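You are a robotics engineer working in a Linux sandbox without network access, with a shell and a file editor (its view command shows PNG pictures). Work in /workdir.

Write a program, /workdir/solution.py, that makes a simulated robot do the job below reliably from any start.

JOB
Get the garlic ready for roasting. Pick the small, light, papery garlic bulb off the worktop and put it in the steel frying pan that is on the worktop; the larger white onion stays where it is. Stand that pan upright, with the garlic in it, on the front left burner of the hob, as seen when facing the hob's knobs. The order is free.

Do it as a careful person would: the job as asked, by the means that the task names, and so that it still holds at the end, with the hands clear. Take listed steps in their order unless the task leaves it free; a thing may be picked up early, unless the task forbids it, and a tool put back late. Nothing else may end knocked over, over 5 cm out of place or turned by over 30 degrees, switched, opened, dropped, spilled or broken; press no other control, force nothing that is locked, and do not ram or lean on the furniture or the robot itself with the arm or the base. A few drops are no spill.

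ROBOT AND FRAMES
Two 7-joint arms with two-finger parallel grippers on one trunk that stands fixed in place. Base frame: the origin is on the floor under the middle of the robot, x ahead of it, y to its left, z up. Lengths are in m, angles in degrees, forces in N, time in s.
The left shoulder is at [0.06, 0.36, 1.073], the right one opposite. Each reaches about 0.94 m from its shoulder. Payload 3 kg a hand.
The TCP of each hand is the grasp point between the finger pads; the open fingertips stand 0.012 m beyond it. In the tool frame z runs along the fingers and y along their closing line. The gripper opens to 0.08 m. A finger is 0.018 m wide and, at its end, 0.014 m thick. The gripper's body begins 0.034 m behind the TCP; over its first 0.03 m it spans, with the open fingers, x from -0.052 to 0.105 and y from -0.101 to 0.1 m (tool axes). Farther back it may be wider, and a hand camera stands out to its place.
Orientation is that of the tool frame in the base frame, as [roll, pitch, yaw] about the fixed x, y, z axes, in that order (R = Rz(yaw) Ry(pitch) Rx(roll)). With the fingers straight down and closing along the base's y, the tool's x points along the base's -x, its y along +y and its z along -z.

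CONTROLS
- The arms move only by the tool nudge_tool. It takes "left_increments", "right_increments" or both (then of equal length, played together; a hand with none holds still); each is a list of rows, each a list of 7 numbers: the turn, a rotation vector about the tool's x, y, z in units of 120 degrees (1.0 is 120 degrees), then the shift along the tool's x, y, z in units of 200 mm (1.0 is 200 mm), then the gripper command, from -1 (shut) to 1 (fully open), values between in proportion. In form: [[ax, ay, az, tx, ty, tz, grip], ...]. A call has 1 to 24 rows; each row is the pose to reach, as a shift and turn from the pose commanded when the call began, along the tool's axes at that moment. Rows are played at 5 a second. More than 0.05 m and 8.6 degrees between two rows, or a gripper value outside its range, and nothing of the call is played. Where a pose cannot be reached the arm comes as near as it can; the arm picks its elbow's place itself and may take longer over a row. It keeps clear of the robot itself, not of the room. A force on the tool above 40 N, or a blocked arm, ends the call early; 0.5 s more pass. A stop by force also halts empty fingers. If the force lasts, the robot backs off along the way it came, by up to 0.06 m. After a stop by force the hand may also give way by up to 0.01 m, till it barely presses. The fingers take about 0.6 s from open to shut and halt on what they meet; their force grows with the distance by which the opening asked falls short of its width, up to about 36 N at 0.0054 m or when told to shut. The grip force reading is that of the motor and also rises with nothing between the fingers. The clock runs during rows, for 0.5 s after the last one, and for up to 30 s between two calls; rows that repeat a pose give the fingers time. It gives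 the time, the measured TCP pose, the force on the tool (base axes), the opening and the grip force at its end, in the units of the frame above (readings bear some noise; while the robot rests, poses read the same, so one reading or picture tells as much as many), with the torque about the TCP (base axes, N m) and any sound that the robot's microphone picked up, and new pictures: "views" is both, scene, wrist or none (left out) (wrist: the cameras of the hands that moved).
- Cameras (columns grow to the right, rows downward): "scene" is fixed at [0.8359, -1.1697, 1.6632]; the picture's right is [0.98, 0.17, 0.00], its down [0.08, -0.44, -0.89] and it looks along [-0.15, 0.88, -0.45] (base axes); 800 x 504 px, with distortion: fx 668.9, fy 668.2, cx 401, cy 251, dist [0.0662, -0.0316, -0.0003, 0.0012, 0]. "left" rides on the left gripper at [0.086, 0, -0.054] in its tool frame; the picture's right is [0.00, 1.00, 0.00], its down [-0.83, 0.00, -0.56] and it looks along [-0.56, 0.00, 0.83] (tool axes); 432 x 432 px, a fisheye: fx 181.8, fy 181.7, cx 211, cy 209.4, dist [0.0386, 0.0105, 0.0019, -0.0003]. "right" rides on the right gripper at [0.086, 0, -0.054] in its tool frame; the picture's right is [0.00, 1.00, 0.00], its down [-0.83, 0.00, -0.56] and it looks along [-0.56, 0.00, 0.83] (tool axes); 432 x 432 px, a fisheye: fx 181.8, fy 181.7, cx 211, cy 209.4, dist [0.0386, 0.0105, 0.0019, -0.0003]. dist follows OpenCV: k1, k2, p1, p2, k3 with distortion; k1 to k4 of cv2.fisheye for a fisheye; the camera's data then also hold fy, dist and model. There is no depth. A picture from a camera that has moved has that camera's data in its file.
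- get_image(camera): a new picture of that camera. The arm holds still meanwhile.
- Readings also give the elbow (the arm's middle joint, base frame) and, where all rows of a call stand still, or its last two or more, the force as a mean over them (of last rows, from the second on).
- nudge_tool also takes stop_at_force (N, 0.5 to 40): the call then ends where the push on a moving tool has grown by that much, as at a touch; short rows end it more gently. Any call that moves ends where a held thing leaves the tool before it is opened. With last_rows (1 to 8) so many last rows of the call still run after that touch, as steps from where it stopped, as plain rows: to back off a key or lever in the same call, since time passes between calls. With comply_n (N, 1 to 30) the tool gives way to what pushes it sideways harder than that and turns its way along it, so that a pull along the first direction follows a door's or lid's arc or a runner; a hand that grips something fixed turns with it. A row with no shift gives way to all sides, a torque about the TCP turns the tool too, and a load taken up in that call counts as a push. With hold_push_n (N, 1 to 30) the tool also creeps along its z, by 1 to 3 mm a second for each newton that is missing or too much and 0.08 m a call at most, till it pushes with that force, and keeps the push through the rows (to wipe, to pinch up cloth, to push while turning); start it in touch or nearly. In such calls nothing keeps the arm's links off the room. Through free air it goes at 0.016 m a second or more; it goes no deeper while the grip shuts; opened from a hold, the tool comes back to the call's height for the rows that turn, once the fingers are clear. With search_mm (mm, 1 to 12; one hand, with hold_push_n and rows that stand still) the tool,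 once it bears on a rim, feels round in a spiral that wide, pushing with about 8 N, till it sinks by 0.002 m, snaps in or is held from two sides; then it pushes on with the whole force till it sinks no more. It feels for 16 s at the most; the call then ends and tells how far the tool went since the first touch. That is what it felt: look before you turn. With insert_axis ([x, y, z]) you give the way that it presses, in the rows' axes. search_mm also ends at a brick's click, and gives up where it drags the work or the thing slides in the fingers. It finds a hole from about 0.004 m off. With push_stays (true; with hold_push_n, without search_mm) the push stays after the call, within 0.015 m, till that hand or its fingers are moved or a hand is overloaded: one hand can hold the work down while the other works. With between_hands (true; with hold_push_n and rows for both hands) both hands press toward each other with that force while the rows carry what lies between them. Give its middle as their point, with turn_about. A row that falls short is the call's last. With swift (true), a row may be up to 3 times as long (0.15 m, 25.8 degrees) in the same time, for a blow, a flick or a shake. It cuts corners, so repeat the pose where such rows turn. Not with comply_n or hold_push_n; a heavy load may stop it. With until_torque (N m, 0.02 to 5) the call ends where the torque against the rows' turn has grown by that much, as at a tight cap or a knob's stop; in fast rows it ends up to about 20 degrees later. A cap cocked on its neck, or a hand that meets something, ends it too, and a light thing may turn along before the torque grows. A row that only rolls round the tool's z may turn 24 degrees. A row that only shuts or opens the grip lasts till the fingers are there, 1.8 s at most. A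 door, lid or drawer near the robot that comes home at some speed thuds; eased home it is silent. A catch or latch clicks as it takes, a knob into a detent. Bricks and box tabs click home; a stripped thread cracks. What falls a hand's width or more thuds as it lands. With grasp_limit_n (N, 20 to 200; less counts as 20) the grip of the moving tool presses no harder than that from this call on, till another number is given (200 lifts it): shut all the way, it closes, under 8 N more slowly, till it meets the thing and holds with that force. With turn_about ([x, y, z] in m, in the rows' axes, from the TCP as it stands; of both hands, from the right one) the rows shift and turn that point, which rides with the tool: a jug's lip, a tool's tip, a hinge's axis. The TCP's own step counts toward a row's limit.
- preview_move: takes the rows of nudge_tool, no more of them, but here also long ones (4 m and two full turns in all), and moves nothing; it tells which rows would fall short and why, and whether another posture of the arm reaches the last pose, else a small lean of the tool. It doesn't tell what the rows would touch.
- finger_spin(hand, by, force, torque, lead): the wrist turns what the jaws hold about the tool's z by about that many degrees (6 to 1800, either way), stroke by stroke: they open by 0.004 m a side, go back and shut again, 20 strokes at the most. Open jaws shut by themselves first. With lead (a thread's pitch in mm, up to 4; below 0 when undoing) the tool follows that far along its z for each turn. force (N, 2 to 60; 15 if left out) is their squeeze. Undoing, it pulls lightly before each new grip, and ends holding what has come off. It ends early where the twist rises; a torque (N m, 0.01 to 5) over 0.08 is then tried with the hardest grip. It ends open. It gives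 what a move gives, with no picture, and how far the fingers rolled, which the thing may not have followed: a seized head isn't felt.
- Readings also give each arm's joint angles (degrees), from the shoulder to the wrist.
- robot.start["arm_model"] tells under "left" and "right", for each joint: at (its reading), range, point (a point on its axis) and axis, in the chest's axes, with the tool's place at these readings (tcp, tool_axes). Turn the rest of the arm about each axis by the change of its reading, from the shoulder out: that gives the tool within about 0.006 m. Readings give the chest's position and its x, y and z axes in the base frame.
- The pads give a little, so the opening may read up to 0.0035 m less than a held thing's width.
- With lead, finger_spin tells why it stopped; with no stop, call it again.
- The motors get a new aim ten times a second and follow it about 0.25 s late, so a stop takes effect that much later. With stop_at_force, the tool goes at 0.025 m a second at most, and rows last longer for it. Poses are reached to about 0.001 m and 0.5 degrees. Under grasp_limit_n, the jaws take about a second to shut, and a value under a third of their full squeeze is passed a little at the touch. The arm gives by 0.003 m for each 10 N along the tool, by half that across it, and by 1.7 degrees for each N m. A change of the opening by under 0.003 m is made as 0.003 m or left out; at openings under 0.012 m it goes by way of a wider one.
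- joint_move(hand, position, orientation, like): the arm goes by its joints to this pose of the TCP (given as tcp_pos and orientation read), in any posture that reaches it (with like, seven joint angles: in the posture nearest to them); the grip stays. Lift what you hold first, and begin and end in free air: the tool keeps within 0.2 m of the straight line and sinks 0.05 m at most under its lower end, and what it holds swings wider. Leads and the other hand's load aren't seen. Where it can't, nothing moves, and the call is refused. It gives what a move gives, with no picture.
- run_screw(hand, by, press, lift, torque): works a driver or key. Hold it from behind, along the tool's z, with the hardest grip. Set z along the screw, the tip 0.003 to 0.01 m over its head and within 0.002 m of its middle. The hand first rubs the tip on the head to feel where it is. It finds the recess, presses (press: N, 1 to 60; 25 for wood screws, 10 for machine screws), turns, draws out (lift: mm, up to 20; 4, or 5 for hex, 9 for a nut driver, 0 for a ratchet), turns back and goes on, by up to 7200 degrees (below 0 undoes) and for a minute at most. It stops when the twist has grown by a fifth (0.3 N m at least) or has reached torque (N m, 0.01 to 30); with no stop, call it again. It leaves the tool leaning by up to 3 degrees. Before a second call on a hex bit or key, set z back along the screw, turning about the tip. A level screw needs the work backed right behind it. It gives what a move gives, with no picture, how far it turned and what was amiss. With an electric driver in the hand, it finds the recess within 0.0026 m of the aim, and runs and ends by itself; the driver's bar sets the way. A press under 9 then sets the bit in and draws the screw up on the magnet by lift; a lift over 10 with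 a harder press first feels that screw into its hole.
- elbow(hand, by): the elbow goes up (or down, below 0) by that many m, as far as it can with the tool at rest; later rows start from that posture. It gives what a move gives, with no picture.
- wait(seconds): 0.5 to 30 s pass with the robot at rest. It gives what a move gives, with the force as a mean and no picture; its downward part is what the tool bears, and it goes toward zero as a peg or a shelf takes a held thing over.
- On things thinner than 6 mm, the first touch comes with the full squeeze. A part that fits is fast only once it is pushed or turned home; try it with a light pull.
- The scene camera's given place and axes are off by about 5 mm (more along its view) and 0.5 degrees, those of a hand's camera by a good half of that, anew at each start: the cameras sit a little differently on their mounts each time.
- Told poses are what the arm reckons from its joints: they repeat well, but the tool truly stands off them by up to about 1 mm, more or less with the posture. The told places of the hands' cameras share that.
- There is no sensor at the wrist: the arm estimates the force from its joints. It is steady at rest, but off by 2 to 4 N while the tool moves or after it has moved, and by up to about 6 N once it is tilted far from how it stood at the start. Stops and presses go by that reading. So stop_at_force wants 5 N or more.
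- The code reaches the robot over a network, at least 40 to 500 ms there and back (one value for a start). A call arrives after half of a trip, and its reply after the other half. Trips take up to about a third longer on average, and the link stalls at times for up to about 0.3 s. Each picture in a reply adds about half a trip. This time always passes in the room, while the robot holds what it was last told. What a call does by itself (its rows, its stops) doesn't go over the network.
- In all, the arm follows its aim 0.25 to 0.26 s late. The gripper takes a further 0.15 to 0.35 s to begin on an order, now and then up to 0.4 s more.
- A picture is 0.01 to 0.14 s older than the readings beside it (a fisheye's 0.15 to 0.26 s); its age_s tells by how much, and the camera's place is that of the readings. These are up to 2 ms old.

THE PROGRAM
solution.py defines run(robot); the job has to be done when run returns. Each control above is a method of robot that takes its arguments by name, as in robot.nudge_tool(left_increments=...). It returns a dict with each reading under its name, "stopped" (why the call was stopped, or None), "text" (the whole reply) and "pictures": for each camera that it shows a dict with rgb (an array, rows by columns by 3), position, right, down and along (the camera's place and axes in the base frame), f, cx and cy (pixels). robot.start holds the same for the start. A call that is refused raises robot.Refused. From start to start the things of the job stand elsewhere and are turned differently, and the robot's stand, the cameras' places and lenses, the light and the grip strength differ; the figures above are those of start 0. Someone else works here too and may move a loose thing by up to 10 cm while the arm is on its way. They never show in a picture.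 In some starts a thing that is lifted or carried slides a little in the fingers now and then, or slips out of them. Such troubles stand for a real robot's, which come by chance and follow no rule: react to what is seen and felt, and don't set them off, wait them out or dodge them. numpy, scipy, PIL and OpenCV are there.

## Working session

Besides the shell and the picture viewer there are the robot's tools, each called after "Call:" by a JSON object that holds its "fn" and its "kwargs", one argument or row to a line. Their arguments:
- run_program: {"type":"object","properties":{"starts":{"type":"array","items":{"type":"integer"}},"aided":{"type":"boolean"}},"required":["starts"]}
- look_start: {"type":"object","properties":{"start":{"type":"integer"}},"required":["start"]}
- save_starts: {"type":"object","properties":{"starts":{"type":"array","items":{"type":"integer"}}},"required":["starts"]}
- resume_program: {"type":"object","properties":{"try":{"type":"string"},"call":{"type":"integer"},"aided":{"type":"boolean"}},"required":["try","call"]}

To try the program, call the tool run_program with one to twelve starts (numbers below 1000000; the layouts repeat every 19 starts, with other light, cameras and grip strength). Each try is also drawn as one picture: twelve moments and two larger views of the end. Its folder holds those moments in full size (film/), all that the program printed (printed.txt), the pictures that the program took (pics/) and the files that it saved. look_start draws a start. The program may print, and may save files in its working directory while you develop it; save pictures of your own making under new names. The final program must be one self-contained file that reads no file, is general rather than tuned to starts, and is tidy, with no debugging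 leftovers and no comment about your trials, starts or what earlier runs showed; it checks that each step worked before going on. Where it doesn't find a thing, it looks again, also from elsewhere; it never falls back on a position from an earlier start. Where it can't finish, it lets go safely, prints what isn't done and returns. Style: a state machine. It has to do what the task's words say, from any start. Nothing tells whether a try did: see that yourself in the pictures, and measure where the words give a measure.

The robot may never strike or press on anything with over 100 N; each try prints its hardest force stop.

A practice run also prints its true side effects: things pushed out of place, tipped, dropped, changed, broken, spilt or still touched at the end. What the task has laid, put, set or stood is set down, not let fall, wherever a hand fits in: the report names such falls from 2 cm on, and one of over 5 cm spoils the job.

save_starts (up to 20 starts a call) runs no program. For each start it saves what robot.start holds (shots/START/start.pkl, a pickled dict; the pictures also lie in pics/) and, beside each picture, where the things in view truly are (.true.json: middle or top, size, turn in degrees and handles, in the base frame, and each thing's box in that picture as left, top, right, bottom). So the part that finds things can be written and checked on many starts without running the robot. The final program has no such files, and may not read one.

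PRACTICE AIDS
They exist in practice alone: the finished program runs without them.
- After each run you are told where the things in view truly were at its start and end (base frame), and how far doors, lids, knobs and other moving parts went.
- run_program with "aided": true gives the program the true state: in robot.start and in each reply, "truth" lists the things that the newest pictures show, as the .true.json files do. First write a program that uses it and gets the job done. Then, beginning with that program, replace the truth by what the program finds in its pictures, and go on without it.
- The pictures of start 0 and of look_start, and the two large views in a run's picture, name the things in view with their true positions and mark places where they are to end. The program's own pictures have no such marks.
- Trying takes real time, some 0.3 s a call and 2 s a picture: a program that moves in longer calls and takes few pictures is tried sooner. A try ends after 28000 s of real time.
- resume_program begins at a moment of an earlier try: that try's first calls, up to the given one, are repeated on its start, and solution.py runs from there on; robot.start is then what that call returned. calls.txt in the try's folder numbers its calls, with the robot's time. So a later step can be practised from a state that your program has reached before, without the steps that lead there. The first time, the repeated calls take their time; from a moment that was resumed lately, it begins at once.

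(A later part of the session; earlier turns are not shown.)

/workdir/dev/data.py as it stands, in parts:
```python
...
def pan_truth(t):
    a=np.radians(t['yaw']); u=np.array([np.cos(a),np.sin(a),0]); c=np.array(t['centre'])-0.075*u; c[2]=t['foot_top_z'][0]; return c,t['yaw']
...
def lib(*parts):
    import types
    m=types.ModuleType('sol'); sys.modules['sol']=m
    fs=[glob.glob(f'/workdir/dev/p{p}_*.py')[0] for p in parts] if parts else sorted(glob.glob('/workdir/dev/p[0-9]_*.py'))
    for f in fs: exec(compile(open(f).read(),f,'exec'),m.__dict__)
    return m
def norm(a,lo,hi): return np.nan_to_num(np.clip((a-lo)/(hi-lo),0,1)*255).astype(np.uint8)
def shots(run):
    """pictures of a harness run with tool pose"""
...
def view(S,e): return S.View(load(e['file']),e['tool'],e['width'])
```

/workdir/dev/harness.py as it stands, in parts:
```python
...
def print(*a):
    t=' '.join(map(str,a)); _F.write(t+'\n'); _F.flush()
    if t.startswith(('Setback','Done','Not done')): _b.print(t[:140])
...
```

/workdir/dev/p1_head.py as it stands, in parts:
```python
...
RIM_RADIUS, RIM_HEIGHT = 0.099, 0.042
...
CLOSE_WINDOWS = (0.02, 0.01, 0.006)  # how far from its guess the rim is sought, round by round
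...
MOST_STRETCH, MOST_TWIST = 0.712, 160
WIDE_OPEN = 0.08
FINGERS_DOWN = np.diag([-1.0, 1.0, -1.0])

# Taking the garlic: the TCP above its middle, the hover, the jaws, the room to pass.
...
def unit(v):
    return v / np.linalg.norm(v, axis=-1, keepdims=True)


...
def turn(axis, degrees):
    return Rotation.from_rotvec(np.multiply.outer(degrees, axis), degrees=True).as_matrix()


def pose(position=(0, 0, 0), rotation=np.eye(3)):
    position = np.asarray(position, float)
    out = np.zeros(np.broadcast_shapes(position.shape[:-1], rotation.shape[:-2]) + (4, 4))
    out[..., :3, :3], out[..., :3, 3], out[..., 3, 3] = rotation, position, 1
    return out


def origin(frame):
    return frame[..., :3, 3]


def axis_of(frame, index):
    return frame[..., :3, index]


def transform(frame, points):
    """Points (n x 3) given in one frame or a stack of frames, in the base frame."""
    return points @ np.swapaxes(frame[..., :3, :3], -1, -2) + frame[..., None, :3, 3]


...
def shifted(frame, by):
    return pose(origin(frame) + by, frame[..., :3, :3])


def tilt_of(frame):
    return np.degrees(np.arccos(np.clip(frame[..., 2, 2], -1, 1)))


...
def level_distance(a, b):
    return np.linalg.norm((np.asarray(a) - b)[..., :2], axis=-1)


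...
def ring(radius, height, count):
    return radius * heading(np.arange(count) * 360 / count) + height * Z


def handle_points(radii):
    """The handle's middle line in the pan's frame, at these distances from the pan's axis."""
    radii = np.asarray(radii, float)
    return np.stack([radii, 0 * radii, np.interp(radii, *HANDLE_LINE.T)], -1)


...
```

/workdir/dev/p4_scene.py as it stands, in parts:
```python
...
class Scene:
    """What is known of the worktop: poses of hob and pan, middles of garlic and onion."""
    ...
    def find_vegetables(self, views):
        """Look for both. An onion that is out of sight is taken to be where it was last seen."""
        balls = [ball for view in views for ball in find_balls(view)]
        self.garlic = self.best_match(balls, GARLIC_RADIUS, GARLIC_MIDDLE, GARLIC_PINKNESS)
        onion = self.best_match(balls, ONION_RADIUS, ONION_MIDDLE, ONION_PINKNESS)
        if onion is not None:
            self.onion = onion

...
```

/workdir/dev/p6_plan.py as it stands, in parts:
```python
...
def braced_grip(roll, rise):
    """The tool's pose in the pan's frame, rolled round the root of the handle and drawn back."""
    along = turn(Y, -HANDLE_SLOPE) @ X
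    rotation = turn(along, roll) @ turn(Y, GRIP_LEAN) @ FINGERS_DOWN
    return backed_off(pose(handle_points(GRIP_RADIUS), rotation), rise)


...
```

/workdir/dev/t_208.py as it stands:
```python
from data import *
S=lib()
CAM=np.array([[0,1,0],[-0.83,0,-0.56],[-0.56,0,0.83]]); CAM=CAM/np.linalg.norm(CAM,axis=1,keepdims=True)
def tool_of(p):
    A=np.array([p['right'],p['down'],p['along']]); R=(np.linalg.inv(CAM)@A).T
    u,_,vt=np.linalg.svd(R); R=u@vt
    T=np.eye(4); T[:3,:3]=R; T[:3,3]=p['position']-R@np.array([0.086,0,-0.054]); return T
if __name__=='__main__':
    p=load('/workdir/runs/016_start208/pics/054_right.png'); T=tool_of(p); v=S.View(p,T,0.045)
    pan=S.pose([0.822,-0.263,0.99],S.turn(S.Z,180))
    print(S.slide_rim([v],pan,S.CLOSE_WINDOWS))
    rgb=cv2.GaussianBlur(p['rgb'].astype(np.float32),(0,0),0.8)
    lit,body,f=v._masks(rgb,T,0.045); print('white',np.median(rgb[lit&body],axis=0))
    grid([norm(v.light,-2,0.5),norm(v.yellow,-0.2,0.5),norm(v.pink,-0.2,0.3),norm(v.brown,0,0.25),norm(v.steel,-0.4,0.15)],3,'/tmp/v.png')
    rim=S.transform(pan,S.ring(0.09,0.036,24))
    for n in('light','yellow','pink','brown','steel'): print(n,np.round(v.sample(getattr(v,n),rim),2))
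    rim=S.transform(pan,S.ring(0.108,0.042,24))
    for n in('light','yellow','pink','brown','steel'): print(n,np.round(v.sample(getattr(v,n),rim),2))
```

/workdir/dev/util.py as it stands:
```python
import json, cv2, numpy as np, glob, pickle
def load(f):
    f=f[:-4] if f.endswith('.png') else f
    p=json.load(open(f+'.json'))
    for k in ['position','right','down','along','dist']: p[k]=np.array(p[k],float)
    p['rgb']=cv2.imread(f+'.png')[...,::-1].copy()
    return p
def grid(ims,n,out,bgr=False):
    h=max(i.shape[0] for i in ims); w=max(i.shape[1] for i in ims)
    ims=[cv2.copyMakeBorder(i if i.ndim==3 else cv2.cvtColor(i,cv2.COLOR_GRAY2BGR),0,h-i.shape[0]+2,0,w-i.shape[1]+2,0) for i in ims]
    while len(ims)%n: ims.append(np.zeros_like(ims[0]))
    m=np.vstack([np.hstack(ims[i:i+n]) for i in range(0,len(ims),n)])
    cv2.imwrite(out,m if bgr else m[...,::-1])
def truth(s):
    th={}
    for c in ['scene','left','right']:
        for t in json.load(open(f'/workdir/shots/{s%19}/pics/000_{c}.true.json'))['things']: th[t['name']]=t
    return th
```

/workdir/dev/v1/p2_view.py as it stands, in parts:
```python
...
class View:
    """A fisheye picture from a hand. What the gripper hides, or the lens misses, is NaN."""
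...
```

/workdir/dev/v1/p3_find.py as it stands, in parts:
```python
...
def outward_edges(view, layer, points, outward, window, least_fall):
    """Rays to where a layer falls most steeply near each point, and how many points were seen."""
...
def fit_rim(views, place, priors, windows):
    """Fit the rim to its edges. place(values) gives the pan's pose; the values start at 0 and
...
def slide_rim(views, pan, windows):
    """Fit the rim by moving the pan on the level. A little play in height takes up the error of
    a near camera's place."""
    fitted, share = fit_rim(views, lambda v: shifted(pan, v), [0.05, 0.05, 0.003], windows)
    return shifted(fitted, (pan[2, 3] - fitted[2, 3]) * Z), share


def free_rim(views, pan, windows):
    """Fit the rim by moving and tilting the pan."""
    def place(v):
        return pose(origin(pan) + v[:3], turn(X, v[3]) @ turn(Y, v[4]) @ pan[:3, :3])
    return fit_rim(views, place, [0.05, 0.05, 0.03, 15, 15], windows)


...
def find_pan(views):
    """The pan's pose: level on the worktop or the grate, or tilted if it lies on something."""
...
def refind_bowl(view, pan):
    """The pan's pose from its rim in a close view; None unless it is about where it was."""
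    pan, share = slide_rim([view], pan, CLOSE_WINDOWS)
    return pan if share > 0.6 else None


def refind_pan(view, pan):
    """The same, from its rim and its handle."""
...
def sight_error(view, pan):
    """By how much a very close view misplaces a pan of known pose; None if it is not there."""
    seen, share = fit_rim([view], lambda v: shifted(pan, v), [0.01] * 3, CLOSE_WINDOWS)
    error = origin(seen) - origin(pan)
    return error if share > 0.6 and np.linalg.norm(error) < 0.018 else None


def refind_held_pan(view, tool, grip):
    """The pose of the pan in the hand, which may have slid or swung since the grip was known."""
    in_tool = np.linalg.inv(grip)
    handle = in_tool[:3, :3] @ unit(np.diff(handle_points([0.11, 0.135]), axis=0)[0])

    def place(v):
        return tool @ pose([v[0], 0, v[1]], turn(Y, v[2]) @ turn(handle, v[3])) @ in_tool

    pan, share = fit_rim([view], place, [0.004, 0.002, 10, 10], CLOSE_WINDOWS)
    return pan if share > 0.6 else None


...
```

View /tmp/v.png

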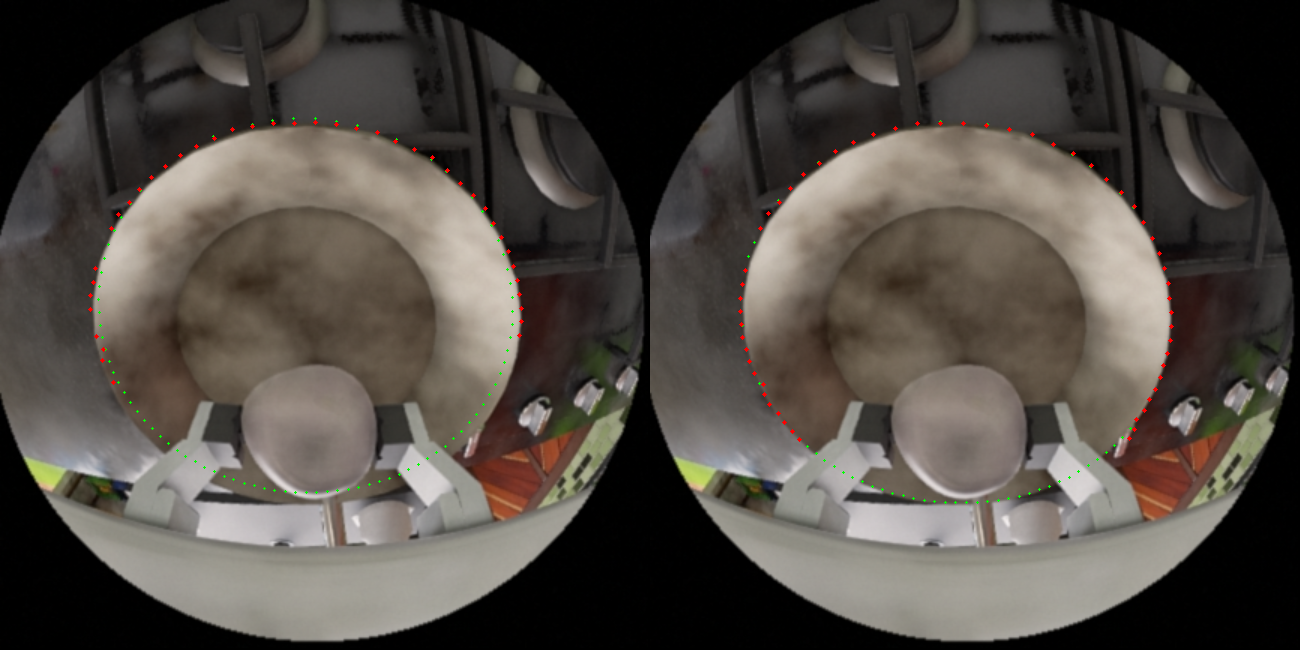

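```bash
cd /workdir/dev; ls ../runs | sed 's/_start.*//' | sort | uniq -c | tr '\n' ' '; cat harness.py | head -90; python3 - <<'EOF'
import json
l=json.load(open('/workdir/runs/015_start11/log.json'))
print(len(l), l[2].keys()); print([ (t['name']) for t in l[2]['truth']]); print([t for t in l[2]['truth'] if 'pan' in t['name']])
EOF
```

```text
      1 002       1 003       1 004       1 005      10 006       2 007       6 008       4 009      11 010      12 011       7 012       9 013       8 014       6 015      10 016 

# ---- development harness
import json as _json, time as _time, builtins as _b
_F=open('debug.txt','w')
def print(*a):
    t=' '.join(map(str,a)); _F.write(t+'\n'); _F.flush()
    if t.startswith(('Setback','Done','Not done')): _b.print(t[:140])
class _Spy:
    def __init__(s, robot):
        s._r=robot; s.start=robot.start; s.Refused=robot.Refused; s.truth={}; s.log=[]; s.last=robot.start; s.n=0
        s._t(robot.start)
    def _t(s,o):
        for t in o.get('truth') or []:
            if t['name'] in ('garlic','steel frying pan'):
                k=t['name'][-6:]; v=[*t['centre'],t['yaw'],t['tilt']]
                if k not in s.truth or np.abs(np.subtract(v[:3],s.truth[k][:3])).max()>0.002 or abs(v[4]-s.truth[k][4])>0.7: print('      TRUE',k,v)
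                s.truth[k]=v
    def __getattr__(s,name):
        f=getattr(s._r,name)
        def g(**k):
            if s.n>500: raise SystemExit('harness: too many calls')
            o=f(**k); s.n+=1
            if name=='nudge_tool':
                s.last=o; h='left' if 'left_increments' in k else 'right'
                print('    #%d'%s.n,h[0],len(k[h+'_increments']),'t',o['t'],o[h+'_tcp_pos'],o[h+'_orientation'],'F',o[h+'_contact_force'],'M',o[h+'_moment'],'w',o[h+'_width'],'q7',o[h+'_joint angles'][6],o['stopped'] or '')
                ex=[(a,o[a]) for a in o if not a.startswith(('left_','right_','chest')) and 'allow a turn' not in a and a not in('t','text','stopped','pictures','truth')]
                if ex: print('      EXTRA',str(ex)[:400])
            elif name=='preview_move':
                print('    #%d'%s.n,'preview',[str(o[a])[:150] for a in o if 'short' in a])
            elif name=='get_image':
                h=k['camera']; print('    #%d'%s.n,'image',h)
                s.log.append(dict(n=s.n,hand=h,state=_STATE[0],position=list(map(float,o['pictures'][h]['position'])),tcp=s.last[h+'_tcp_pos'],ori=s.last[h+'_orientation'],width=s.last[h+'_width'],truth=[t for t in o.get('truth') or [] if 'knob' not in t['name']]))
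                _json.dump(s.log,open('log.json','w'))
            s._t(o)
            return o
        return g
_STATE=['']
def _wrap(name):
    f=getattr(Job,name)
    def g(self):
        _STATE[0]=name; print(name.upper())
        try: return f(self)
        finally:
            sc=self.scene; r=lambda v: None if v is None else np.round(v,3).tolist()
            print('   =',name,'hob',None if sc.hob is None else r(sc.hob[:2,3]),'pan',None if sc.pan is None else (r(origin(sc.pan)),round(float(bearing(axis_of(sc.pan,0)))),round(float(tilt_of(sc.pan)),1)),'garlic',r(sc.garlic),'onion',r(sc.onion))
    setattr(Job,name,g)
for _s in State:
    if _s is not State.END: _wrap(_s.name.lower())
def run(robot):
    Job(_Spy(robot)).run()
23 dict_keys(['n', 'hand', 'state', 'position', 'tcp', 'ori', 'width', 'truth'])
['garlic', 'steel frying pan', 'front left burner', 'fork', 'left hob grate', 'spoon', 'turner', 'onion', 'spoon', 'cutlery caddy', 'fork']
[{'name': 'steel frying pan', 'centre': [0.704, -0.003, 0.996], 'size': [0.348, 0.186, 0.111], 'yaw': 180.0, 'tilt': 0, 'foot_top_z': [0.94, 1.051]}]
```

```bash
cd /workdir/dev; cat > t_camerr.py <<'EOF'
from data import *
S=lib()
res=[]
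for d in sorted(glob.glob('/workdir/runs/01[0-5]_start*')):
    try: sh=shots(os.path.basename(d))
    except Exception as ex: print(d,ex); continue
    per={}
    for e in sh:
        t=e['T'].get('steel frying pan')
        if not t or t['tilt']>0 or e['state'] not in('approach_pan','take_pan','carry_garlic'): continue
        c,yaw=pan_truth(t)
        if min(abs(c[2]-0.94),abs(c[2]-0.99))>0.001: continue
        v=view(S,e)
        if np.linalg.norm(v.eye-c)>0.3: continue
        pan=S.pose(c,S.turn(S.Z,yaw))
        fit,share=S.fit_rim([v],lambda q:S.shifted(pan,q),[0.03]*3,S.CLOSE_WINDOWS)
        err=v.axes@(S.origin(fit)-c)
        per.setdefault(e['hand'],[]).append((e['state'][:10],np.round(err*1000,1),round(share,2)))
        res.append((d,e['hand'],e['state'],err,share))
    for h,l in per.items(): print(os.path.basename(d),h[0],' | '.join(f'{a[0]}{a[-1]} {b} {c}' for a,b,c in l[:4]))
import pickle; pickle.dump(res,open('/tmp/camerr.pkl','wb'))
for st in ('approach_pan','take_pan','carry_garlic'):
    E=np.array([r[3] for r in res if r[2]==st])*1000; print(st,len(E),E.mean(0).round(1),E.std(0).round(1),E.min(0).round(1),E.max(0).round(1),'share min',min(r[4] for r in res if r[2]==st))
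EOF
python3 t_camerr.py | tail -45
```

```text
011_start110 l cl [-0.9 -0.1 -0.4] 1.0
011_start110 r ap [-1.2  0.8 -2.1] 0.98 | tn [-1.5  0.4 -3.7] 0.97 | ap [-1.5  0.3 -2.6] 0.98 | tn [-0.9  1.1 -3.6] 0.97
011_start111 l cl [-6.3  2.3  0.4] 0.86
011_start111 r ap [-0.7 -4.2 -2.4] 0.98 | tn [-1.3 -3.6 -3.5] 0.97
012_start1 l cl [-5.  -1.   2.5] 0.87
012_start1 r ap [-0.8 -1.7  2.4] 0.97 | tn [-1.9 -2.3  3.5] 0.98
012_start16 l cl [-3.7  0.7 -1.4] 0.81 | cl [-2.1  1.   0.5] 0.84
012_start16 r ap [ 2.6 -1.6  0. ] 0.97 | tn [ 2.6 -1.5 -0.6] 0.97
012_start18 r ap [-0.6  0.7  6.4] 0.98 | tn [-0.3  0.1  5.4] 0.97
012_start2 l cl [ 3.   0.3 -0.4] 0.83
012_start2 r ap [ 0.  -0.6  4.4] 0.94 | tn [-0.  -0.6  3.7] 0.97
012_start3 l cl [ 1.9  0.6 -1.2] 0.83
012_start3 r ap [-0.3 -0.2 -1.7] 0.98 | tn [-0.8  0.1 -2.1] 0.97
012_start5 l cl [-0.6  2.1  1.2] 0.83
012_start5 r ap [-2.4  2.6  0.4] 0.97 | tn [-2.6  2.6  0.5] 0.97
012_start6 l cl [ 2.5  2.3 -4.5] 0.85
012_start6 r ap [-0.5 -0.5 -4.4] 0.98 | tn [ 0.7 -0.1 -5.2] 1.0 | ap [-0.3 -0.6 -4.7] 0.98 | tn [ 1.  -0.1 -5.3] 0.97
013_start0 r ap [ 1.5 -3.9  4.7] 0.98 | tn [ 2.5 -4.3  3.8] 0.97 | cl [ 1.1 -0.5  6.6] 0.88
013_start10 r ap [-0.3 -0.1  3.9] 0.98 | tn [ 0.  -0.2  2. ] 0.97 | cl [0.8 1.3 3.8] 0.87
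013_start13 r ap [-0.8  0.9 -1.9] 0.98 | tn [-0.7  0.7 -3.3] 0.97 | cl [ 0.2  3.1 -1.5] 0.84
013_start14 l ap [-1.9 -3.4  1.8] 0.97 | tn [-1.2 -3.4  1.7] 0.97
013_start14 r ap [-2.2 -4.6 -5.2] 0.98 | tn [-1.7 -5.  -5.8] 0.97 | cl [-2.7 -4.2 -3.4] 0.98
013_start16 r ap [ 2.7 -1.9  0.4] 0.98 | ap [ 2.9 -1.3  0.1] 0.98 | tn [ 2.2 -1.6 -0.5] 0.97 | cl [2.  1.6 2.4] 0.83
013_start18 r ap [-0.5 -0.3  6.8] 0.97 | ap [0.2 0.7 6.8] 0.98 | cl [1.1 1.7 6.1] 0.94
013_start4 r ap [-1.6 -2.4 -1.6] 0.98 | tn [-3.3 -3.4 -1.5] 0.91 | cl [-3.5 -1.7  1.8] 0.98
013_start6 r ap [-0.3 -1.  -4.4] 0.98 | tn [ 1.1  0.6 -4. ] 0.97 | cl [ 2.4  1.7 -3.8] 0.84
013_start9 r ap [-0.7 -0.7 -2. ] 0.95 | ap [-0.8  0.  -1.4] 0.98 | tn [-0.2 -0.7 -3. ] 0.97 | cl [-0.1  1.2 -1.5] 0.84
014_start12 r ap [ 2.7 -1.3 -2.9] 0.98 | tn [ 1.6 -1.1 -3.6] 0.97 | cl [ 2.5  2.5 -0.2] 0.86
014_start13 r ap [-0.8  0.8 -2.6] 0.98 | tn [-1.3  0.8 -3.5] 0.97 | ap [-1.1  0.8 -1.9] 0.98 | tn [ 0.5  0.8 -3.4] 0.97
014_start17 l ap [-0.  -0.3  0.9] 0.98 | tn [-0.2  0.7  2.2] 0.98
014_start17 r ap [-1.8 -0.3 -3.4] 0.97 | tn [-1.7 -1.4 -3. ] 0.84 | cl [-3.6  0.1 -2.2] 0.86
014_start2 r ap [ 0.1 -0.5  4.1] 0.95 | tn [0.8 0.2 4.2] 0.98 | ap [-0.8 -0.3  4.5] 0.95 | tn [ 0.7 -0.3  3.7] 0.98
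014_start3 r ap [-0.1 -0.2 -1.6] 0.98 | tn [-0.9 -0.  -2. ] 0.97 | cl [0.5 2.8 0.5] 0.87
014_start4 r ap [-2.9 -2.   0.5] 0.98 | tn [-1.7 -3.1 -1.2] 0.98 | cl [-3.3 -1.3  2.2] 1.0
014_start5 r ap [-2.3  2.   0.4] 0.94 | cl [-1.4  6.3  2.1] 0.84
014_start7 r ap [ 2.  -4.4  3. ] 0.98 | tn [ 1.8 -3.8  1.2] 0.98 | cl [ 1.6 -1.5  3.9] 0.89
015_start1 r ap [-0.6 -2.   3. ] 0.97 | tn [-1.4 -2.   2.8] 0.98 | cl [0.6 0.6 2.5] 0.83
015_start11 r ap [1.1 0.1 0.7] 0.98 | tn [ 1.9  0.2 -0.7] 0.97
015_start12 r ap [ 2.3 -1.1 -2.7] 0.98 | tn [ 1.9 -1.  -3.6] 0.97 | cl [ 2.7  3.  -0.9] 0.84
015_start15 r ap [ 3.1  1.1 -1.9] 0.98 | tn [ 4.1  0.4 -2.5] 0.97 | cl [ 2.6  1.8 -2.2] 0.83
015_start3 r ap [-0.2 -0.2 -1.7] 0.98 | ap [-0.1  0.  -1.5] 0.98 | tn [-1.3 -0.1 -2.4] 0.97 | cl [0.7 2.2 0.6] 0.86
015_start8 r ap [-0.3 -2.1 -3.7] 0.98 | tn [-1.1 -2.3 -4.4] 0.97 | cl [-1.7 -0.2 -2.3] 0.86
approach_pan 68 [-0.2 -1.  -0.1] [1.6 1.6 3.1] [-3.5 -4.6 -5.3] [5.2 2.6 6.8] share min 0.9365079365079365
take_pan 62 [-0.  -1.1 -1. ] [1.8 1.6 3.1] [-3.3 -5.  -7.1] [5.6 2.6 5.4] share min 0.8444444444444444
carry_garlic 52 [-0.2  0.7  0.2] [2.4 2.1 2.8] [-6.3 -4.2 -5. ] [3.  6.3 6.6] share min 0.7971014492753623
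```

```bash
cd /workdir/dev; cat > t_208c.py <<'EOF'
from t_208 import *
for f,c,w in [('011_right',[0.779,0.012,0.94],0.08),('016_right',[0.779,0.012,0.94],0.015),('054_right',[0.822,-0.263,0.99],0.045)]:
    p=load('/workdir/runs/016_start208/pics/'+f); T=tool_of(p); v=S.View(p,T,w)
    pan=S.pose(c,S.turn(S.Z,180))
    fit,share=S.fit_rim([v],lambda q:S.shifted(pan,q),[0.03]*3,S.CLOSE_WINDOWS)
    print(f,np.round(v.axes@(S.origin(fit)-c)*1000,1),share, 'slide',np.round((S.origin(S.slide_rim([v],pan,S.CLOSE_WINDOWS)[0])-c)*1000,1),S.slide_rim([v],pan,S.CLOSE_WINDOWS)[1], S.sight_error(v,pan))
EOF
python3 t_208c.py; ls /workdir/runs/016_start208/pics/*_left.png | head -5
```

```text
011_right [-3.1  1.9 -9.6] 0.9824561403508771 slide [1.1 4.3 0. ] 0.8813559322033898 [0.00278432 0.00311779 0.00912487]
016_right [ -4.6   1.2 -11.3] 0.9642857142857143 slide [-4.5  4.1  0. ] 0.6060606060606061 [0.00355533 0.00464505 0.00993149]
054_right [ -3.    2.7 -10.2] 0.9661016949152542 slide [5.1 2.9 0. ] 0.4142857142857143 [0.00216526 0.002623   0.01031986]
/workdir/runs/016_start208/pics/000_left.png
/workdir/runs/016_start208/pics/003_left.png
/workdir/runs/016_start208/pics/034_left.png
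/workdir/runs/016_start208/pics/055_left.png
/workdir/runs/016_start208/pics/070_left.png
```

View /workdir/runs/016_start204/film.png

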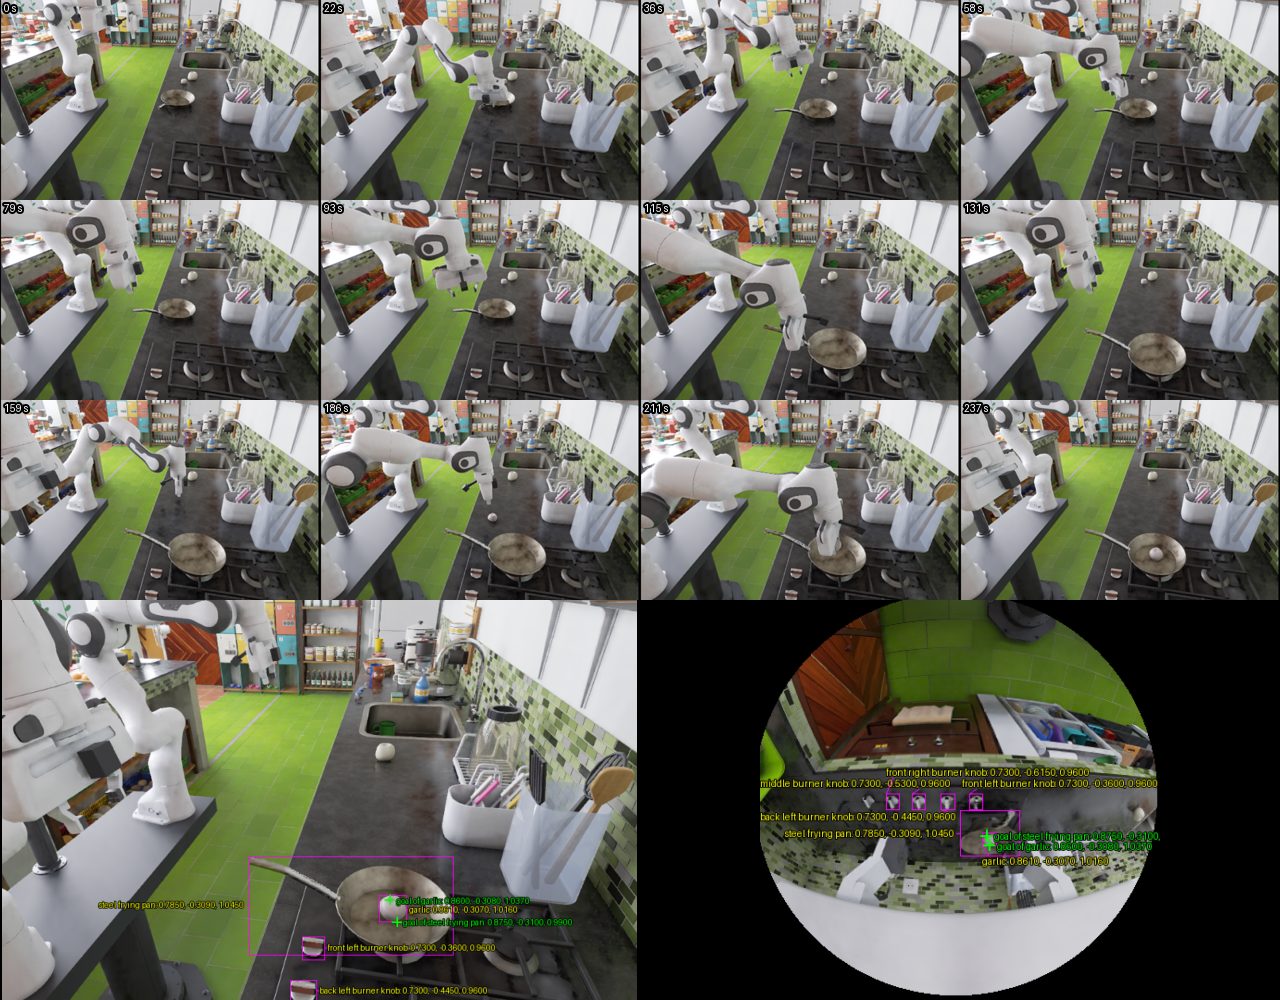

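```bash
cd /workdir/runs/016_start204; sed -n 1,80p calls.txt | awk '{printf "%s:%s:%s ", $1,$2,substr($4,1,3)}'; echo; ls pics/*.png | xargs -n1 basename | tr '\n' ' '; cat ../../dev/p3_find.py | sed -n 1,5p; grep -n "def " ../../dev/p3_find.py
```

```text
1:2.6:nud 2:4.5:nud 3:4.6:get 4:4.7:get 5:8.9:nud 6:9.0:pre 7:13.5:nud 8:13.6:get 9:15.6:nud 10:20.4:nud 11:22.1:nud 12:22.2:get 13:24.2:nud 14:24.3:get 15:27.0:nud 16:27.0:get 17:29.1:nud 18:30.7:nud 19:32.2:nud 20:35.8:nud 21:39.3:nud 22:42.1:nud 23:42.1:get 24:42.2:get 25:46.3:nud 26:46.4:pre 27:51.3:nud 28:56.3:nud 29:56.3:get 30:58.0:nud 31:62.7:nud 32:64.2:nud 33:64.3:get 34:66.2:nud 35:68.0:nud 36:69.5:nud 37:74.5:nud 38:79.4:nud 39:82.2:nud 40:82.2:get 41:82.3:get 42:86.3:nud 43:86.4:pre 44:87.9:nud 45:92.9:nud 46:97.8:nud 47:97.9:get 48:99.5:nud 49:104.2:nud 50:105.7:nud 51:105.8:get 52:107.8:nud 53:107.9:get 54:111.1:nud 55:111.1:get 56:114.8:nud 57:114.8:get 58:116.3:nud 59:119.7:nud 60:121.2:nud 61:122.8:nud 62:127.1:nud 63:131.5:nud 64:134.2:nud 65:134.3:get 66:134.4:get 67:139.1:nud 68:139.2:pre 69:140.7:nud 70:143.9:nud 71:143.9:get 72:147.8:nud 73:147.9:get 74:150.4:nud 75:153.8:nud 76:154.3:pre 77:158.6:nud 78:163.0:nud 79:164.7:nud 80:167.9:nud 
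000_left.png 000_right.png 000_scene.png 003_left.png 004_right.png 009_left.png 015_left.png 017_left.png 019_left.png 029_left.png 030_right.png 036_right.png 042_right.png 051_left.png 052_right.png 060_right.png 066_right.png 068_right.png 070_right.png 073_right.png 083_left.png 084_right.png 090_left.png 093_left.png 108_left.png 109_right.png 115_right.png 117_right.png 126_right.png 135_left.png 136_right.png 
def circle_votes(top, step, inner, outer, full):
    """For each cell of a top view: how much of a circle round it falls off outward (-1 to 1)."""
    pad = int(outer / step) + 2
    padded = np.pad(top, pad, constant_values=np.nan)
2:def circle_votes(top, step, inner, outer, full):
7:    def moved(offset):
16:def peaks(score, spacing, least, most):
22:def outward_edges(view, layer, points, outward, window, least_fall):
36:def counter_yaw(views):
40:    def sharpness(yaw):
47:def find_hob(views):
54:    def row_score(view):
73:def find_burner(views, guess):
86:def fit_rim(views, place, priors, windows):
92:    def misfit(trial):
98:    def residuals(trial):
116:def slide_rim(views, pan, windows):
123:def free_rim(views, pan, windows):
125:    def place(v):
130:def aim_handle(views, pan, span):
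149:def find_pan(views):
169:def refind_bowl(view, pan):
175:def refind_pan(view, pan):
184:def sight_error(view, pan):
191:def refind_held_pan(view, tool, grip):
196:    def place(v):
212:    def at_height(self, height):
215:    def radius_at(self, point):
219:def spokes_across(rays, count):
227:def fit_ball(view, middle, radius):
237:        def misfit(v):
256:def find_balls(view):
```

```bash
cd /workdir/runs/016_start204/pics; python3 -c "
import sys; sys.path.insert(0,'/workdir/dev')
from util import *
grid([load(f)['rgb'] for f in ('015_left','017_left','019_left','042_right','066_right','068_right')],3,'/tmp/v.png')"
```

```text
(no output)
```

View /tmp/v.png

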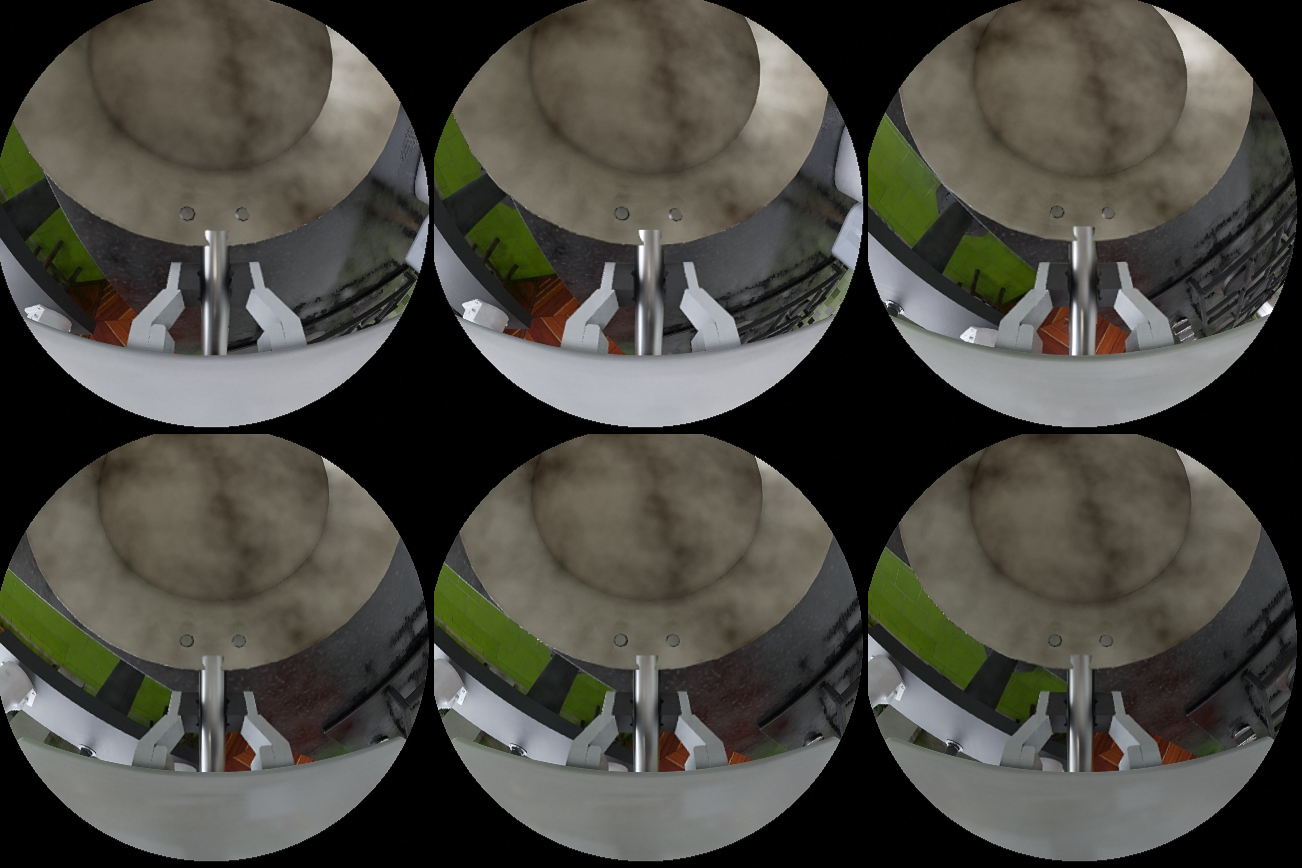

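```bash
cd /workdir/dev; cat > t_slide.py <<'EOF'
from t_208 import *
from scipy.spatial.transform import Rotation as R
for d in sorted(glob.glob('/workdir/runs/01[36]_start*')+glob.glob('/workdir/runs/014_start13')+glob.glob('/workdir/runs/014_start7')+glob.glob('/workdir/runs/014_start2')):
    calls=[l.split() for l in open(d+'/calls.txt')]
    gi=[i for i,c in enumerate(calls) if c[3]=='get_image']
    fs=[f for f in sorted(glob.glob(d+'/pics/*.png')) if not os.path.basename(f).startswith('000')]
    out=[]; ref=None
    for f in fs:
        p=load(f); T=tool_of(p)
        if T[2,3]>1.13: 
            if ref is not None: out.append('||')
            ref=None; continue
        v=S.View(p,T,0.015)
        grip=S.braced_grip(0,0)
        best=None
        for roll in ([ref[0]] if ref else (-40,-20,0,20,40)):
            g=S.braced_grip(roll,0); it=np.linalg.inv(g)
            h=it[:3,:3]@S.unit(np.diff(S.handle_points([0.11,0.135]),axis=0)[0])
            if ref is None:
                pan=T@it
                if S.tilt_of(pan)>12: continue
                pan,sh=S.fit_rim([v],lambda q:S.shifted(T@S.pose([0,0,0],S.turn(h,q[3]))@it,q[:3]),[0.01]*3+[10],S.CLOSE_WINDOWS)
            else:
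                it=ref[1]
                pan,sh=S.fit_rim([v],lambda q:T@S.pose([q[0],0,q[1]],S.turn(S.Y,q[2])@S.turn(h,q[3]))@it,[0.006,0.006,10,10],S.CLOSE_WINDOWS)
            if best is None or sh>best[0]: best=(sh,roll,np.linalg.inv(T)@pan)
        if best is None or best[0]<0.8:
            if ref is not None: out.append('||')
            ref=None; continue
        if ref is None: ref=best[1:]; out.append(f'G{os.path.basename(f)[:5]}')
        else:
            D=best[2]@np.linalg.inv(ref[1]); rv=R.from_matrix(D[:3,:3]).as_rotvec(degrees=True)
            out.append('(%.0f,%.0f p%.0f)'%(D[0,3]*1000,D[2,3]*1000,rv[1]))
    print(os.path.basename(d),' '.join(out), 'LOST x%d'%open(d+'/printed.txt').read().count('CARRY_PAN'))
EOF
python3 t_slide.py 2>&1 | tail -30
```

```text
013_start0 G018_r (-0,1 p-2) (-0,0 p-3) (-0,0 p-3) (-0,0 p-3) || LOST x0
013_start10 G016_r (0,-0 p-0) (0,-0 p-0) (-0,-0 p-0) || LOST x0
013_start13 G016_r (-0,1 p-0) (-0,1 p-0) (-0,0 p-1) (-1,1 p-1) || LOST x0
013_start14 G016_l (-1,1 p-2) (-1,1 p-2) (-1,1 p-1) (-1,1 p-2) || G050_r (-0,0 p-2) (-0,0 p-3) (-0,0 p-3) || LOST x0
013_start16 G032_r (-0,0 p-2) (-0,0 p-2) (-0,0 p-1) || LOST x0
013_start18 G032_r (0,0 p0) (0,0 p0) (0,0 p-0) || LOST x0
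013_start4 G015_r (-1,1 p-3) (-1,0 p-2) (-1,1 p-2) (-2,1 p-3) || LOST x0
013_start6 G015_r (0,-0 p-0) (-0,-0 p-1) (0,-1 p-1) (-0,0 p-1) || LOST x0
013_start9 G032_r (0,-0 p-1) (0,-0 p-1) (0,-0 p-1) (0,0 p-1) || LOST x0
014_start13 G034_r || G055_r (1,-1 p-1) (0,-0 p-1) (0,-1 p-1) (1,1 p-5) || LOST x0
014_start2 G016_r || G041_r (1,0 p-4) (1,0 p-4) (1,0 p-4) || G082_r (0,-1 p-1) || LOST x0
014_start7 G031_r (1,-0 p-3) (1,-0 p-3) (1,4 p-12) (1,5 p-10) || LOST x0
016_start200 G016_r (0,0 p-2) (-0,0 p-2) (-0,0 p-3) || LOST x0
016_start201 G016_r (0,-0 p-0) (-0,-0 p-1) (0,-0 p-1) || LOST x0
016_start202 G032_r (-0,0 p-2) (-0,0 p-2) (-0,0 p-2) || LOST x0
016_start203 G014_r (0,-0 p-2) (0,-0 p-2) || G058_r (-0,0 p-2) (-0,0 p-2) (-0,0 p-2) || LOST x1
016_start204 G015_l (0,-0 p-3) (1,1 p-7) || G042_r || G066_r (-0,1 p-2) (0,3 p-8) (1,3 p-8) || LOST x2
016_start205 G016_r (0,0 p-2) (-0,0 p-2) (0,0 p-2) || LOST x0
016_start206 G017_r (0,0 p-1) (-0,0 p-2) (0,0 p-2) (0,0 p-2) || LOST x0
016_start207 G015_l (0,-0 p-0) || G040_r (0,-0 p-1) (0,0 p-1) (1,-1 p-2) (1,-1 p-3) || LOST x1
016_start208 G016_r (-0,0 p-1) (0,0 p-1) (-0,0 p-1) || LOST x0
016_start209 G017_r (-0,1 p-2) (-0,0 p-2) (-0,0 p-2) (-0,0 p-2) || LOST x0
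```

```bash
cd /workdir/dev; mkdir -p v2; cp p[0-9]_*.py v2/; python3 - <<'EOF'
import re
s=open('p3_find.py').read()
a=s.index('def fit_rim('); b=s.index('def free_rim(')
s=s[:a]+'''def rim_misfit(pan, eye, rays):
    """How far outside the rim each ray meets the rim's plane."""
    up, middle = axis_of(pan, 2), origin(pan) + RIM_HEIGHT * axis_of(pan, 2)
    hits = eye + rays * ((middle - eye) @ up / (rays @ up))[:, None]
    return np.linalg.norm(hits - middle, axis=1) - RIM_RADIUS


def fit_rim(views, place, priors, windows, play=CAMERA_PLAY):
    """Fit the rim to its edges. place(values) gives the pan's pose; the values start at 0 and
    are expected within their priors, and each camera within the play of its told place.
    Returns the pose and the share of the rim that fits."""
    spokes, count = ring(1, 0, 90), len(priors)
    scales = np.array([*priors, *[play] * len(views)])
    values = np.zeros(len(scales))

    def pan_at(trial):
        return place((trial * scales)[:count])

    def as_seen(trial):
        offsets = (trial * scales)[count:, None] * [view.axes[2] for view in views]
        return shifted(pan_at(trial), offsets)

    def misfit(trial):
        return np.concatenate([rim_misfit(pan, view.eye, rays)
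                               for pan, view, (rays, _) in zip(as_seen(trial), views, edges)])

    def residuals(trial, tolerance):
        off = misfit(trial) / tolerance
        return np.concatenate([0.4 * off / (1 + off ** 2) ** 0.375, trial])

    for window in windows:
        edges = [outward_edges(view, view.steel, transform(pan, ring(RIM_RADIUS, RIM_HEIGHT, 90)),
                               spokes @ pan[:3, :3].T, window, 0.05)
                 for pan, view in zip(as_seen(values), views)]
        if sum(len(rays) for rays, _ in edges) < 15:
            return pan_at(values), 0.0
        values = least_squares(residuals, values, args=[window / 4]).x
    in_sight = max(sum(seen for _, seen in edges), 25)
    return pan_at(values), np.sum(abs(misfit(values)) < 0.6 * windows[-1]) / in_sight


def slide_rim(views, pan, windows):
    """Fit the rim by moving the pan on the level."""
    return fit_rim(views, lambda v: shifted(pan, [*v, 0]), [0.05, 0.05], windows)


'''+s[b:]
s=s.replace('''fit_rim([view], lambda v: shifted(pan, v), [0.01] * 3, CLOSE_WINDOWS)''','''fit_rim([view], lambda v: shifted(pan, v), [0.01] * 3, CLOSE_WINDOWS, play=0)''')
s=s.replace('''np.linalg.norm(error) < 0.018''','''np.linalg.norm(error) < 0.024''')
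s=s.replace('''[0.004, 0.002, 10, 10], CLOSE_WINDOWS)''','''[0.004, 0.002, 10, 10], CLOSE_WINDOWS, play=0)''')
open('p3_find.py','w').write(s)
s=open('p1_head.py').read()
s=s.replace('''WIDE_OPEN = 0.08
''','''WIDE_OPEN = 0.08
CAMERA_PLAY = 0.007  # how far a hand's camera may sit off its told place, along its view
''')
open('p1_head.py','w').write(s)
EOF
cat > t_camstress.py <<'EOF'
from data import *
import types, multiprocessing as mp
def libdir(d):
    m=types.ModuleType('sol'+d); sys.modules['sol'+d]=m
    for f in sorted(glob.glob(f'/workdir/dev/{d}/p[0-9]_*.py')): exec(compile(open(f).read(),f,'exec'),m.__dict__)
    return m
LIBS={'old':libdir('v2'),'new':libdir('.')}
def job(d):
    rng=np.random.default_rng(abs(hash(d))%1000); out=[]
    sh=shots(os.path.basename(d))
    for along in (-0.010,0,0.010):
        err={h:np.array([*rng.normal(0,0.002,2)*(along!=0),along*(1 if h=='right' else rng.choice([-1,1]))]) for h in('left','right')}
        def V(S,e):
            v=view(S,e); v.eye=v.eye+err[e['hand']]@v.axes; return v
        for i,e in enumerate(sh):
            t=e['T'].get('steel frying pan'); g=e['T'].get('garlic')
            for name,S in LIBS.items():
                st=e['state']
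                if st in('approach_garlic','take_garlic') and g and name=='new' and np.linalg.norm(np.array(g['centre'])[:2]-e['tool'][:2,3])<0.08:
                    b=e['T'].get('front left burner') or truth(int(d.split('start')[1]))['front left burner']
                    sc=S.Scene(hob=S.pose([*b['centre'][:2],0]) if 'centre' in b else S.pose([*b['top'][:2],0])); sc.find_vegetables([V(S,e)])
                    out.append((name,st,along,np.nan if sc.garlic is None else S.level_distance(sc.garlic,np.array(g['centre'])),0,d,i))
                if not t or t['tilt']>0: continue
                c,yaw=pan_truth(t)
                if min(abs(c[2]-0.94),abs(c[2]-0.99))>0.001: continue
                pan=S.pose(c,S.turn(S.Z,yaw)); guess=S.shifted(pan,[0.004,-0.004,0])
                near=np.linalg.norm(np.array(e['position'])-c)<0.3
                if st=='approach_pan' and near: r=S.refind_pan(V(S,e),guess)
                elif st=='carry_garlic' and near: r=S.refind_bowl(V(S,e),guess)
                elif st=='take_pan': r=None if S.sight_error(V(S,e),guess) is None else pan
                elif st=='survey' and e['hand']=='right' and sh[i-1]['hand']=='left' and sh[i-1]['n']==e['n']-1:
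                    r=S.find_pan([V(S,sh[i-1]),V(S,e)])
                    if r is not None and (abs(r[2,3]-c[2])>1e-4 or S.tilt_of(r)>0.01): r=None
                else: continue
                if r is None: out.append((name,st,along,np.nan,np.nan,d,i))
                else:
                    hp=S.handle_points([0.122]); 
                    out.append((name,st,along,S.level_distance(S.origin(r),c),S.level_distance(S.transform(r,hp)[0],S.transform(pan,hp)[0]),d,i))
    return out
if __name__=='__main__':
    ds=sorted(glob.glob('/workdir/runs/01[3-5]_start*'))
    with mp.Pool(os.cpu_count()) as P: res=sum(P.map(job,ds),[])
    pickle.dump(res,open('/tmp/cs.pkl','wb'))
    for st in('survey','approach_pan','take_pan','carry_garlic','approach_garlic','take_garlic'):
        for al in(-0.01,0,0.01):
            l=f'{st:16s}{al:6.3f}'
            for n in LIBS:
                E=np.array([r[3:5] for r in res if r[:3]==(n,st,al)])*1000
                if len(E): l+=f' | {n} fail {np.isnan(E[:,0]).sum()}/{len(E)} centre {np.nanmean(E[:,0]):.1f}/{np.nanmax(E[:,0]):.1f} grip {np.nanmean(E[:,1]):.1f}/{np.nanmax(E[:,1]):.1f}'
            print(l)
EOF
nproc; time OMP_NUM_THREADS=1 python3 t_camstress.py 2>&1 | tail -30; python3 t_208c.py
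```

```text
2
survey          -0.010 | old fail 0/104 centre 6.5/13.2 grip 8.0/49.0 | new fail 0/104 centre 4.3/9.8 grip 6.2/44.2
survey           0.000 | old fail 1/104 centre 3.0/7.4 grip 3.0/7.1 | new fail 1/104 centre 2.8/7.7 grip 2.7/8.0
survey           0.010 | old fail 12/104 centre 6.6/13.5 grip 8.2/51.6 | new fail 3/104 centre 4.4/13.4 grip 6.0/41.4
approach_pan    -0.010 | old fail 1/31 centre 5.4/11.0 grip 5.4/12.0 | new fail 0/31 centre 4.1/9.4 grip 4.4/10.3
approach_pan     0.000 | old fail 0/31 centre 2.4/6.8 grip 2.3/6.8 | new fail 0/31 centre 2.1/5.7 grip 2.2/5.7
approach_pan     0.010 | old fail 6/31 centre 5.2/10.7 grip 4.8/10.7 | new fail 0/31 centre 3.2/8.4 grip 3.3/8.3
take_pan        -0.010 | old fail 0/25 centre 0.0/0.0 grip 0.0/0.0 | new fail 0/25 centre 0.0/0.0 grip 0.0/0.0
take_pan         0.000 | old fail 0/25 centre 0.0/0.0 grip 0.0/0.0 | new fail 0/25 centre 0.0/0.0 grip 0.0/0.0
take_pan         0.010 | old fail 0/25 centre 0.0/0.0 grip 0.0/0.0 | new fail 0/25 centre 0.0/0.0 grip 0.0/0.0
carry_garlic    -0.010 | old fail 9/22 centre 6.1/9.6 grip 6.1/9.6 | new fail 0/22 centre 4.6/9.6 grip 4.6/9.6
carry_garlic     0.000 | old fail 0/22 centre 3.1/6.3 grip 3.1/6.3 | new fail 0/22 centre 3.2/8.1 grip 3.2/8.1
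carry_garlic     0.010 | old fail 8/22 centre 8.5/13.5 grip 8.5/13.5 | new fail 0/22 centre 4.5/9.5 grip 4.5/9.5
approach_garlic -0.010 | new fail 0/42 centre 4.3/9.5 grip 0.0/0.0
approach_garlic  0.000 | new fail 0/42 centre 2.7/8.3 grip 0.0/0.0
approach_garlic  0.010 | new fail 0/42 centre 4.5/11.0 grip 0.0/0.0
take_garlic     -0.010 | new fail 0/42 centre 4.6/13.2 grip 0.0/0.0
take_garlic      0.000 | new fail 0/42 centre 3.1/9.9 grip 0.0/0.0
take_garlic      0.010 | new fail 0/42 centre 4.5/9.9 grip 0.0/0.0
011_right [-3.1  1.9 -9.1] 0.9824561403508771 slide [-2.1  3.2  0. ] 0.9824561403508771 [0.00278432 0.00311779 0.00912487]
016_right [ -4.6   1.2 -10.7] 0.9642857142857143 slide [-2.1  4.7  0. ] 0.9655172413793104 [0.00355533 0.00464505 0.00993149]
054_right [-3.   2.7 -9.7] 0.9655172413793104 slide [-2.4  3.3  0. ] 0.9661016949152542 [0.00216526 0.002623   0.01031986]
real	5m13.980s
user	8m23.916s
sys	0m16.020s
```

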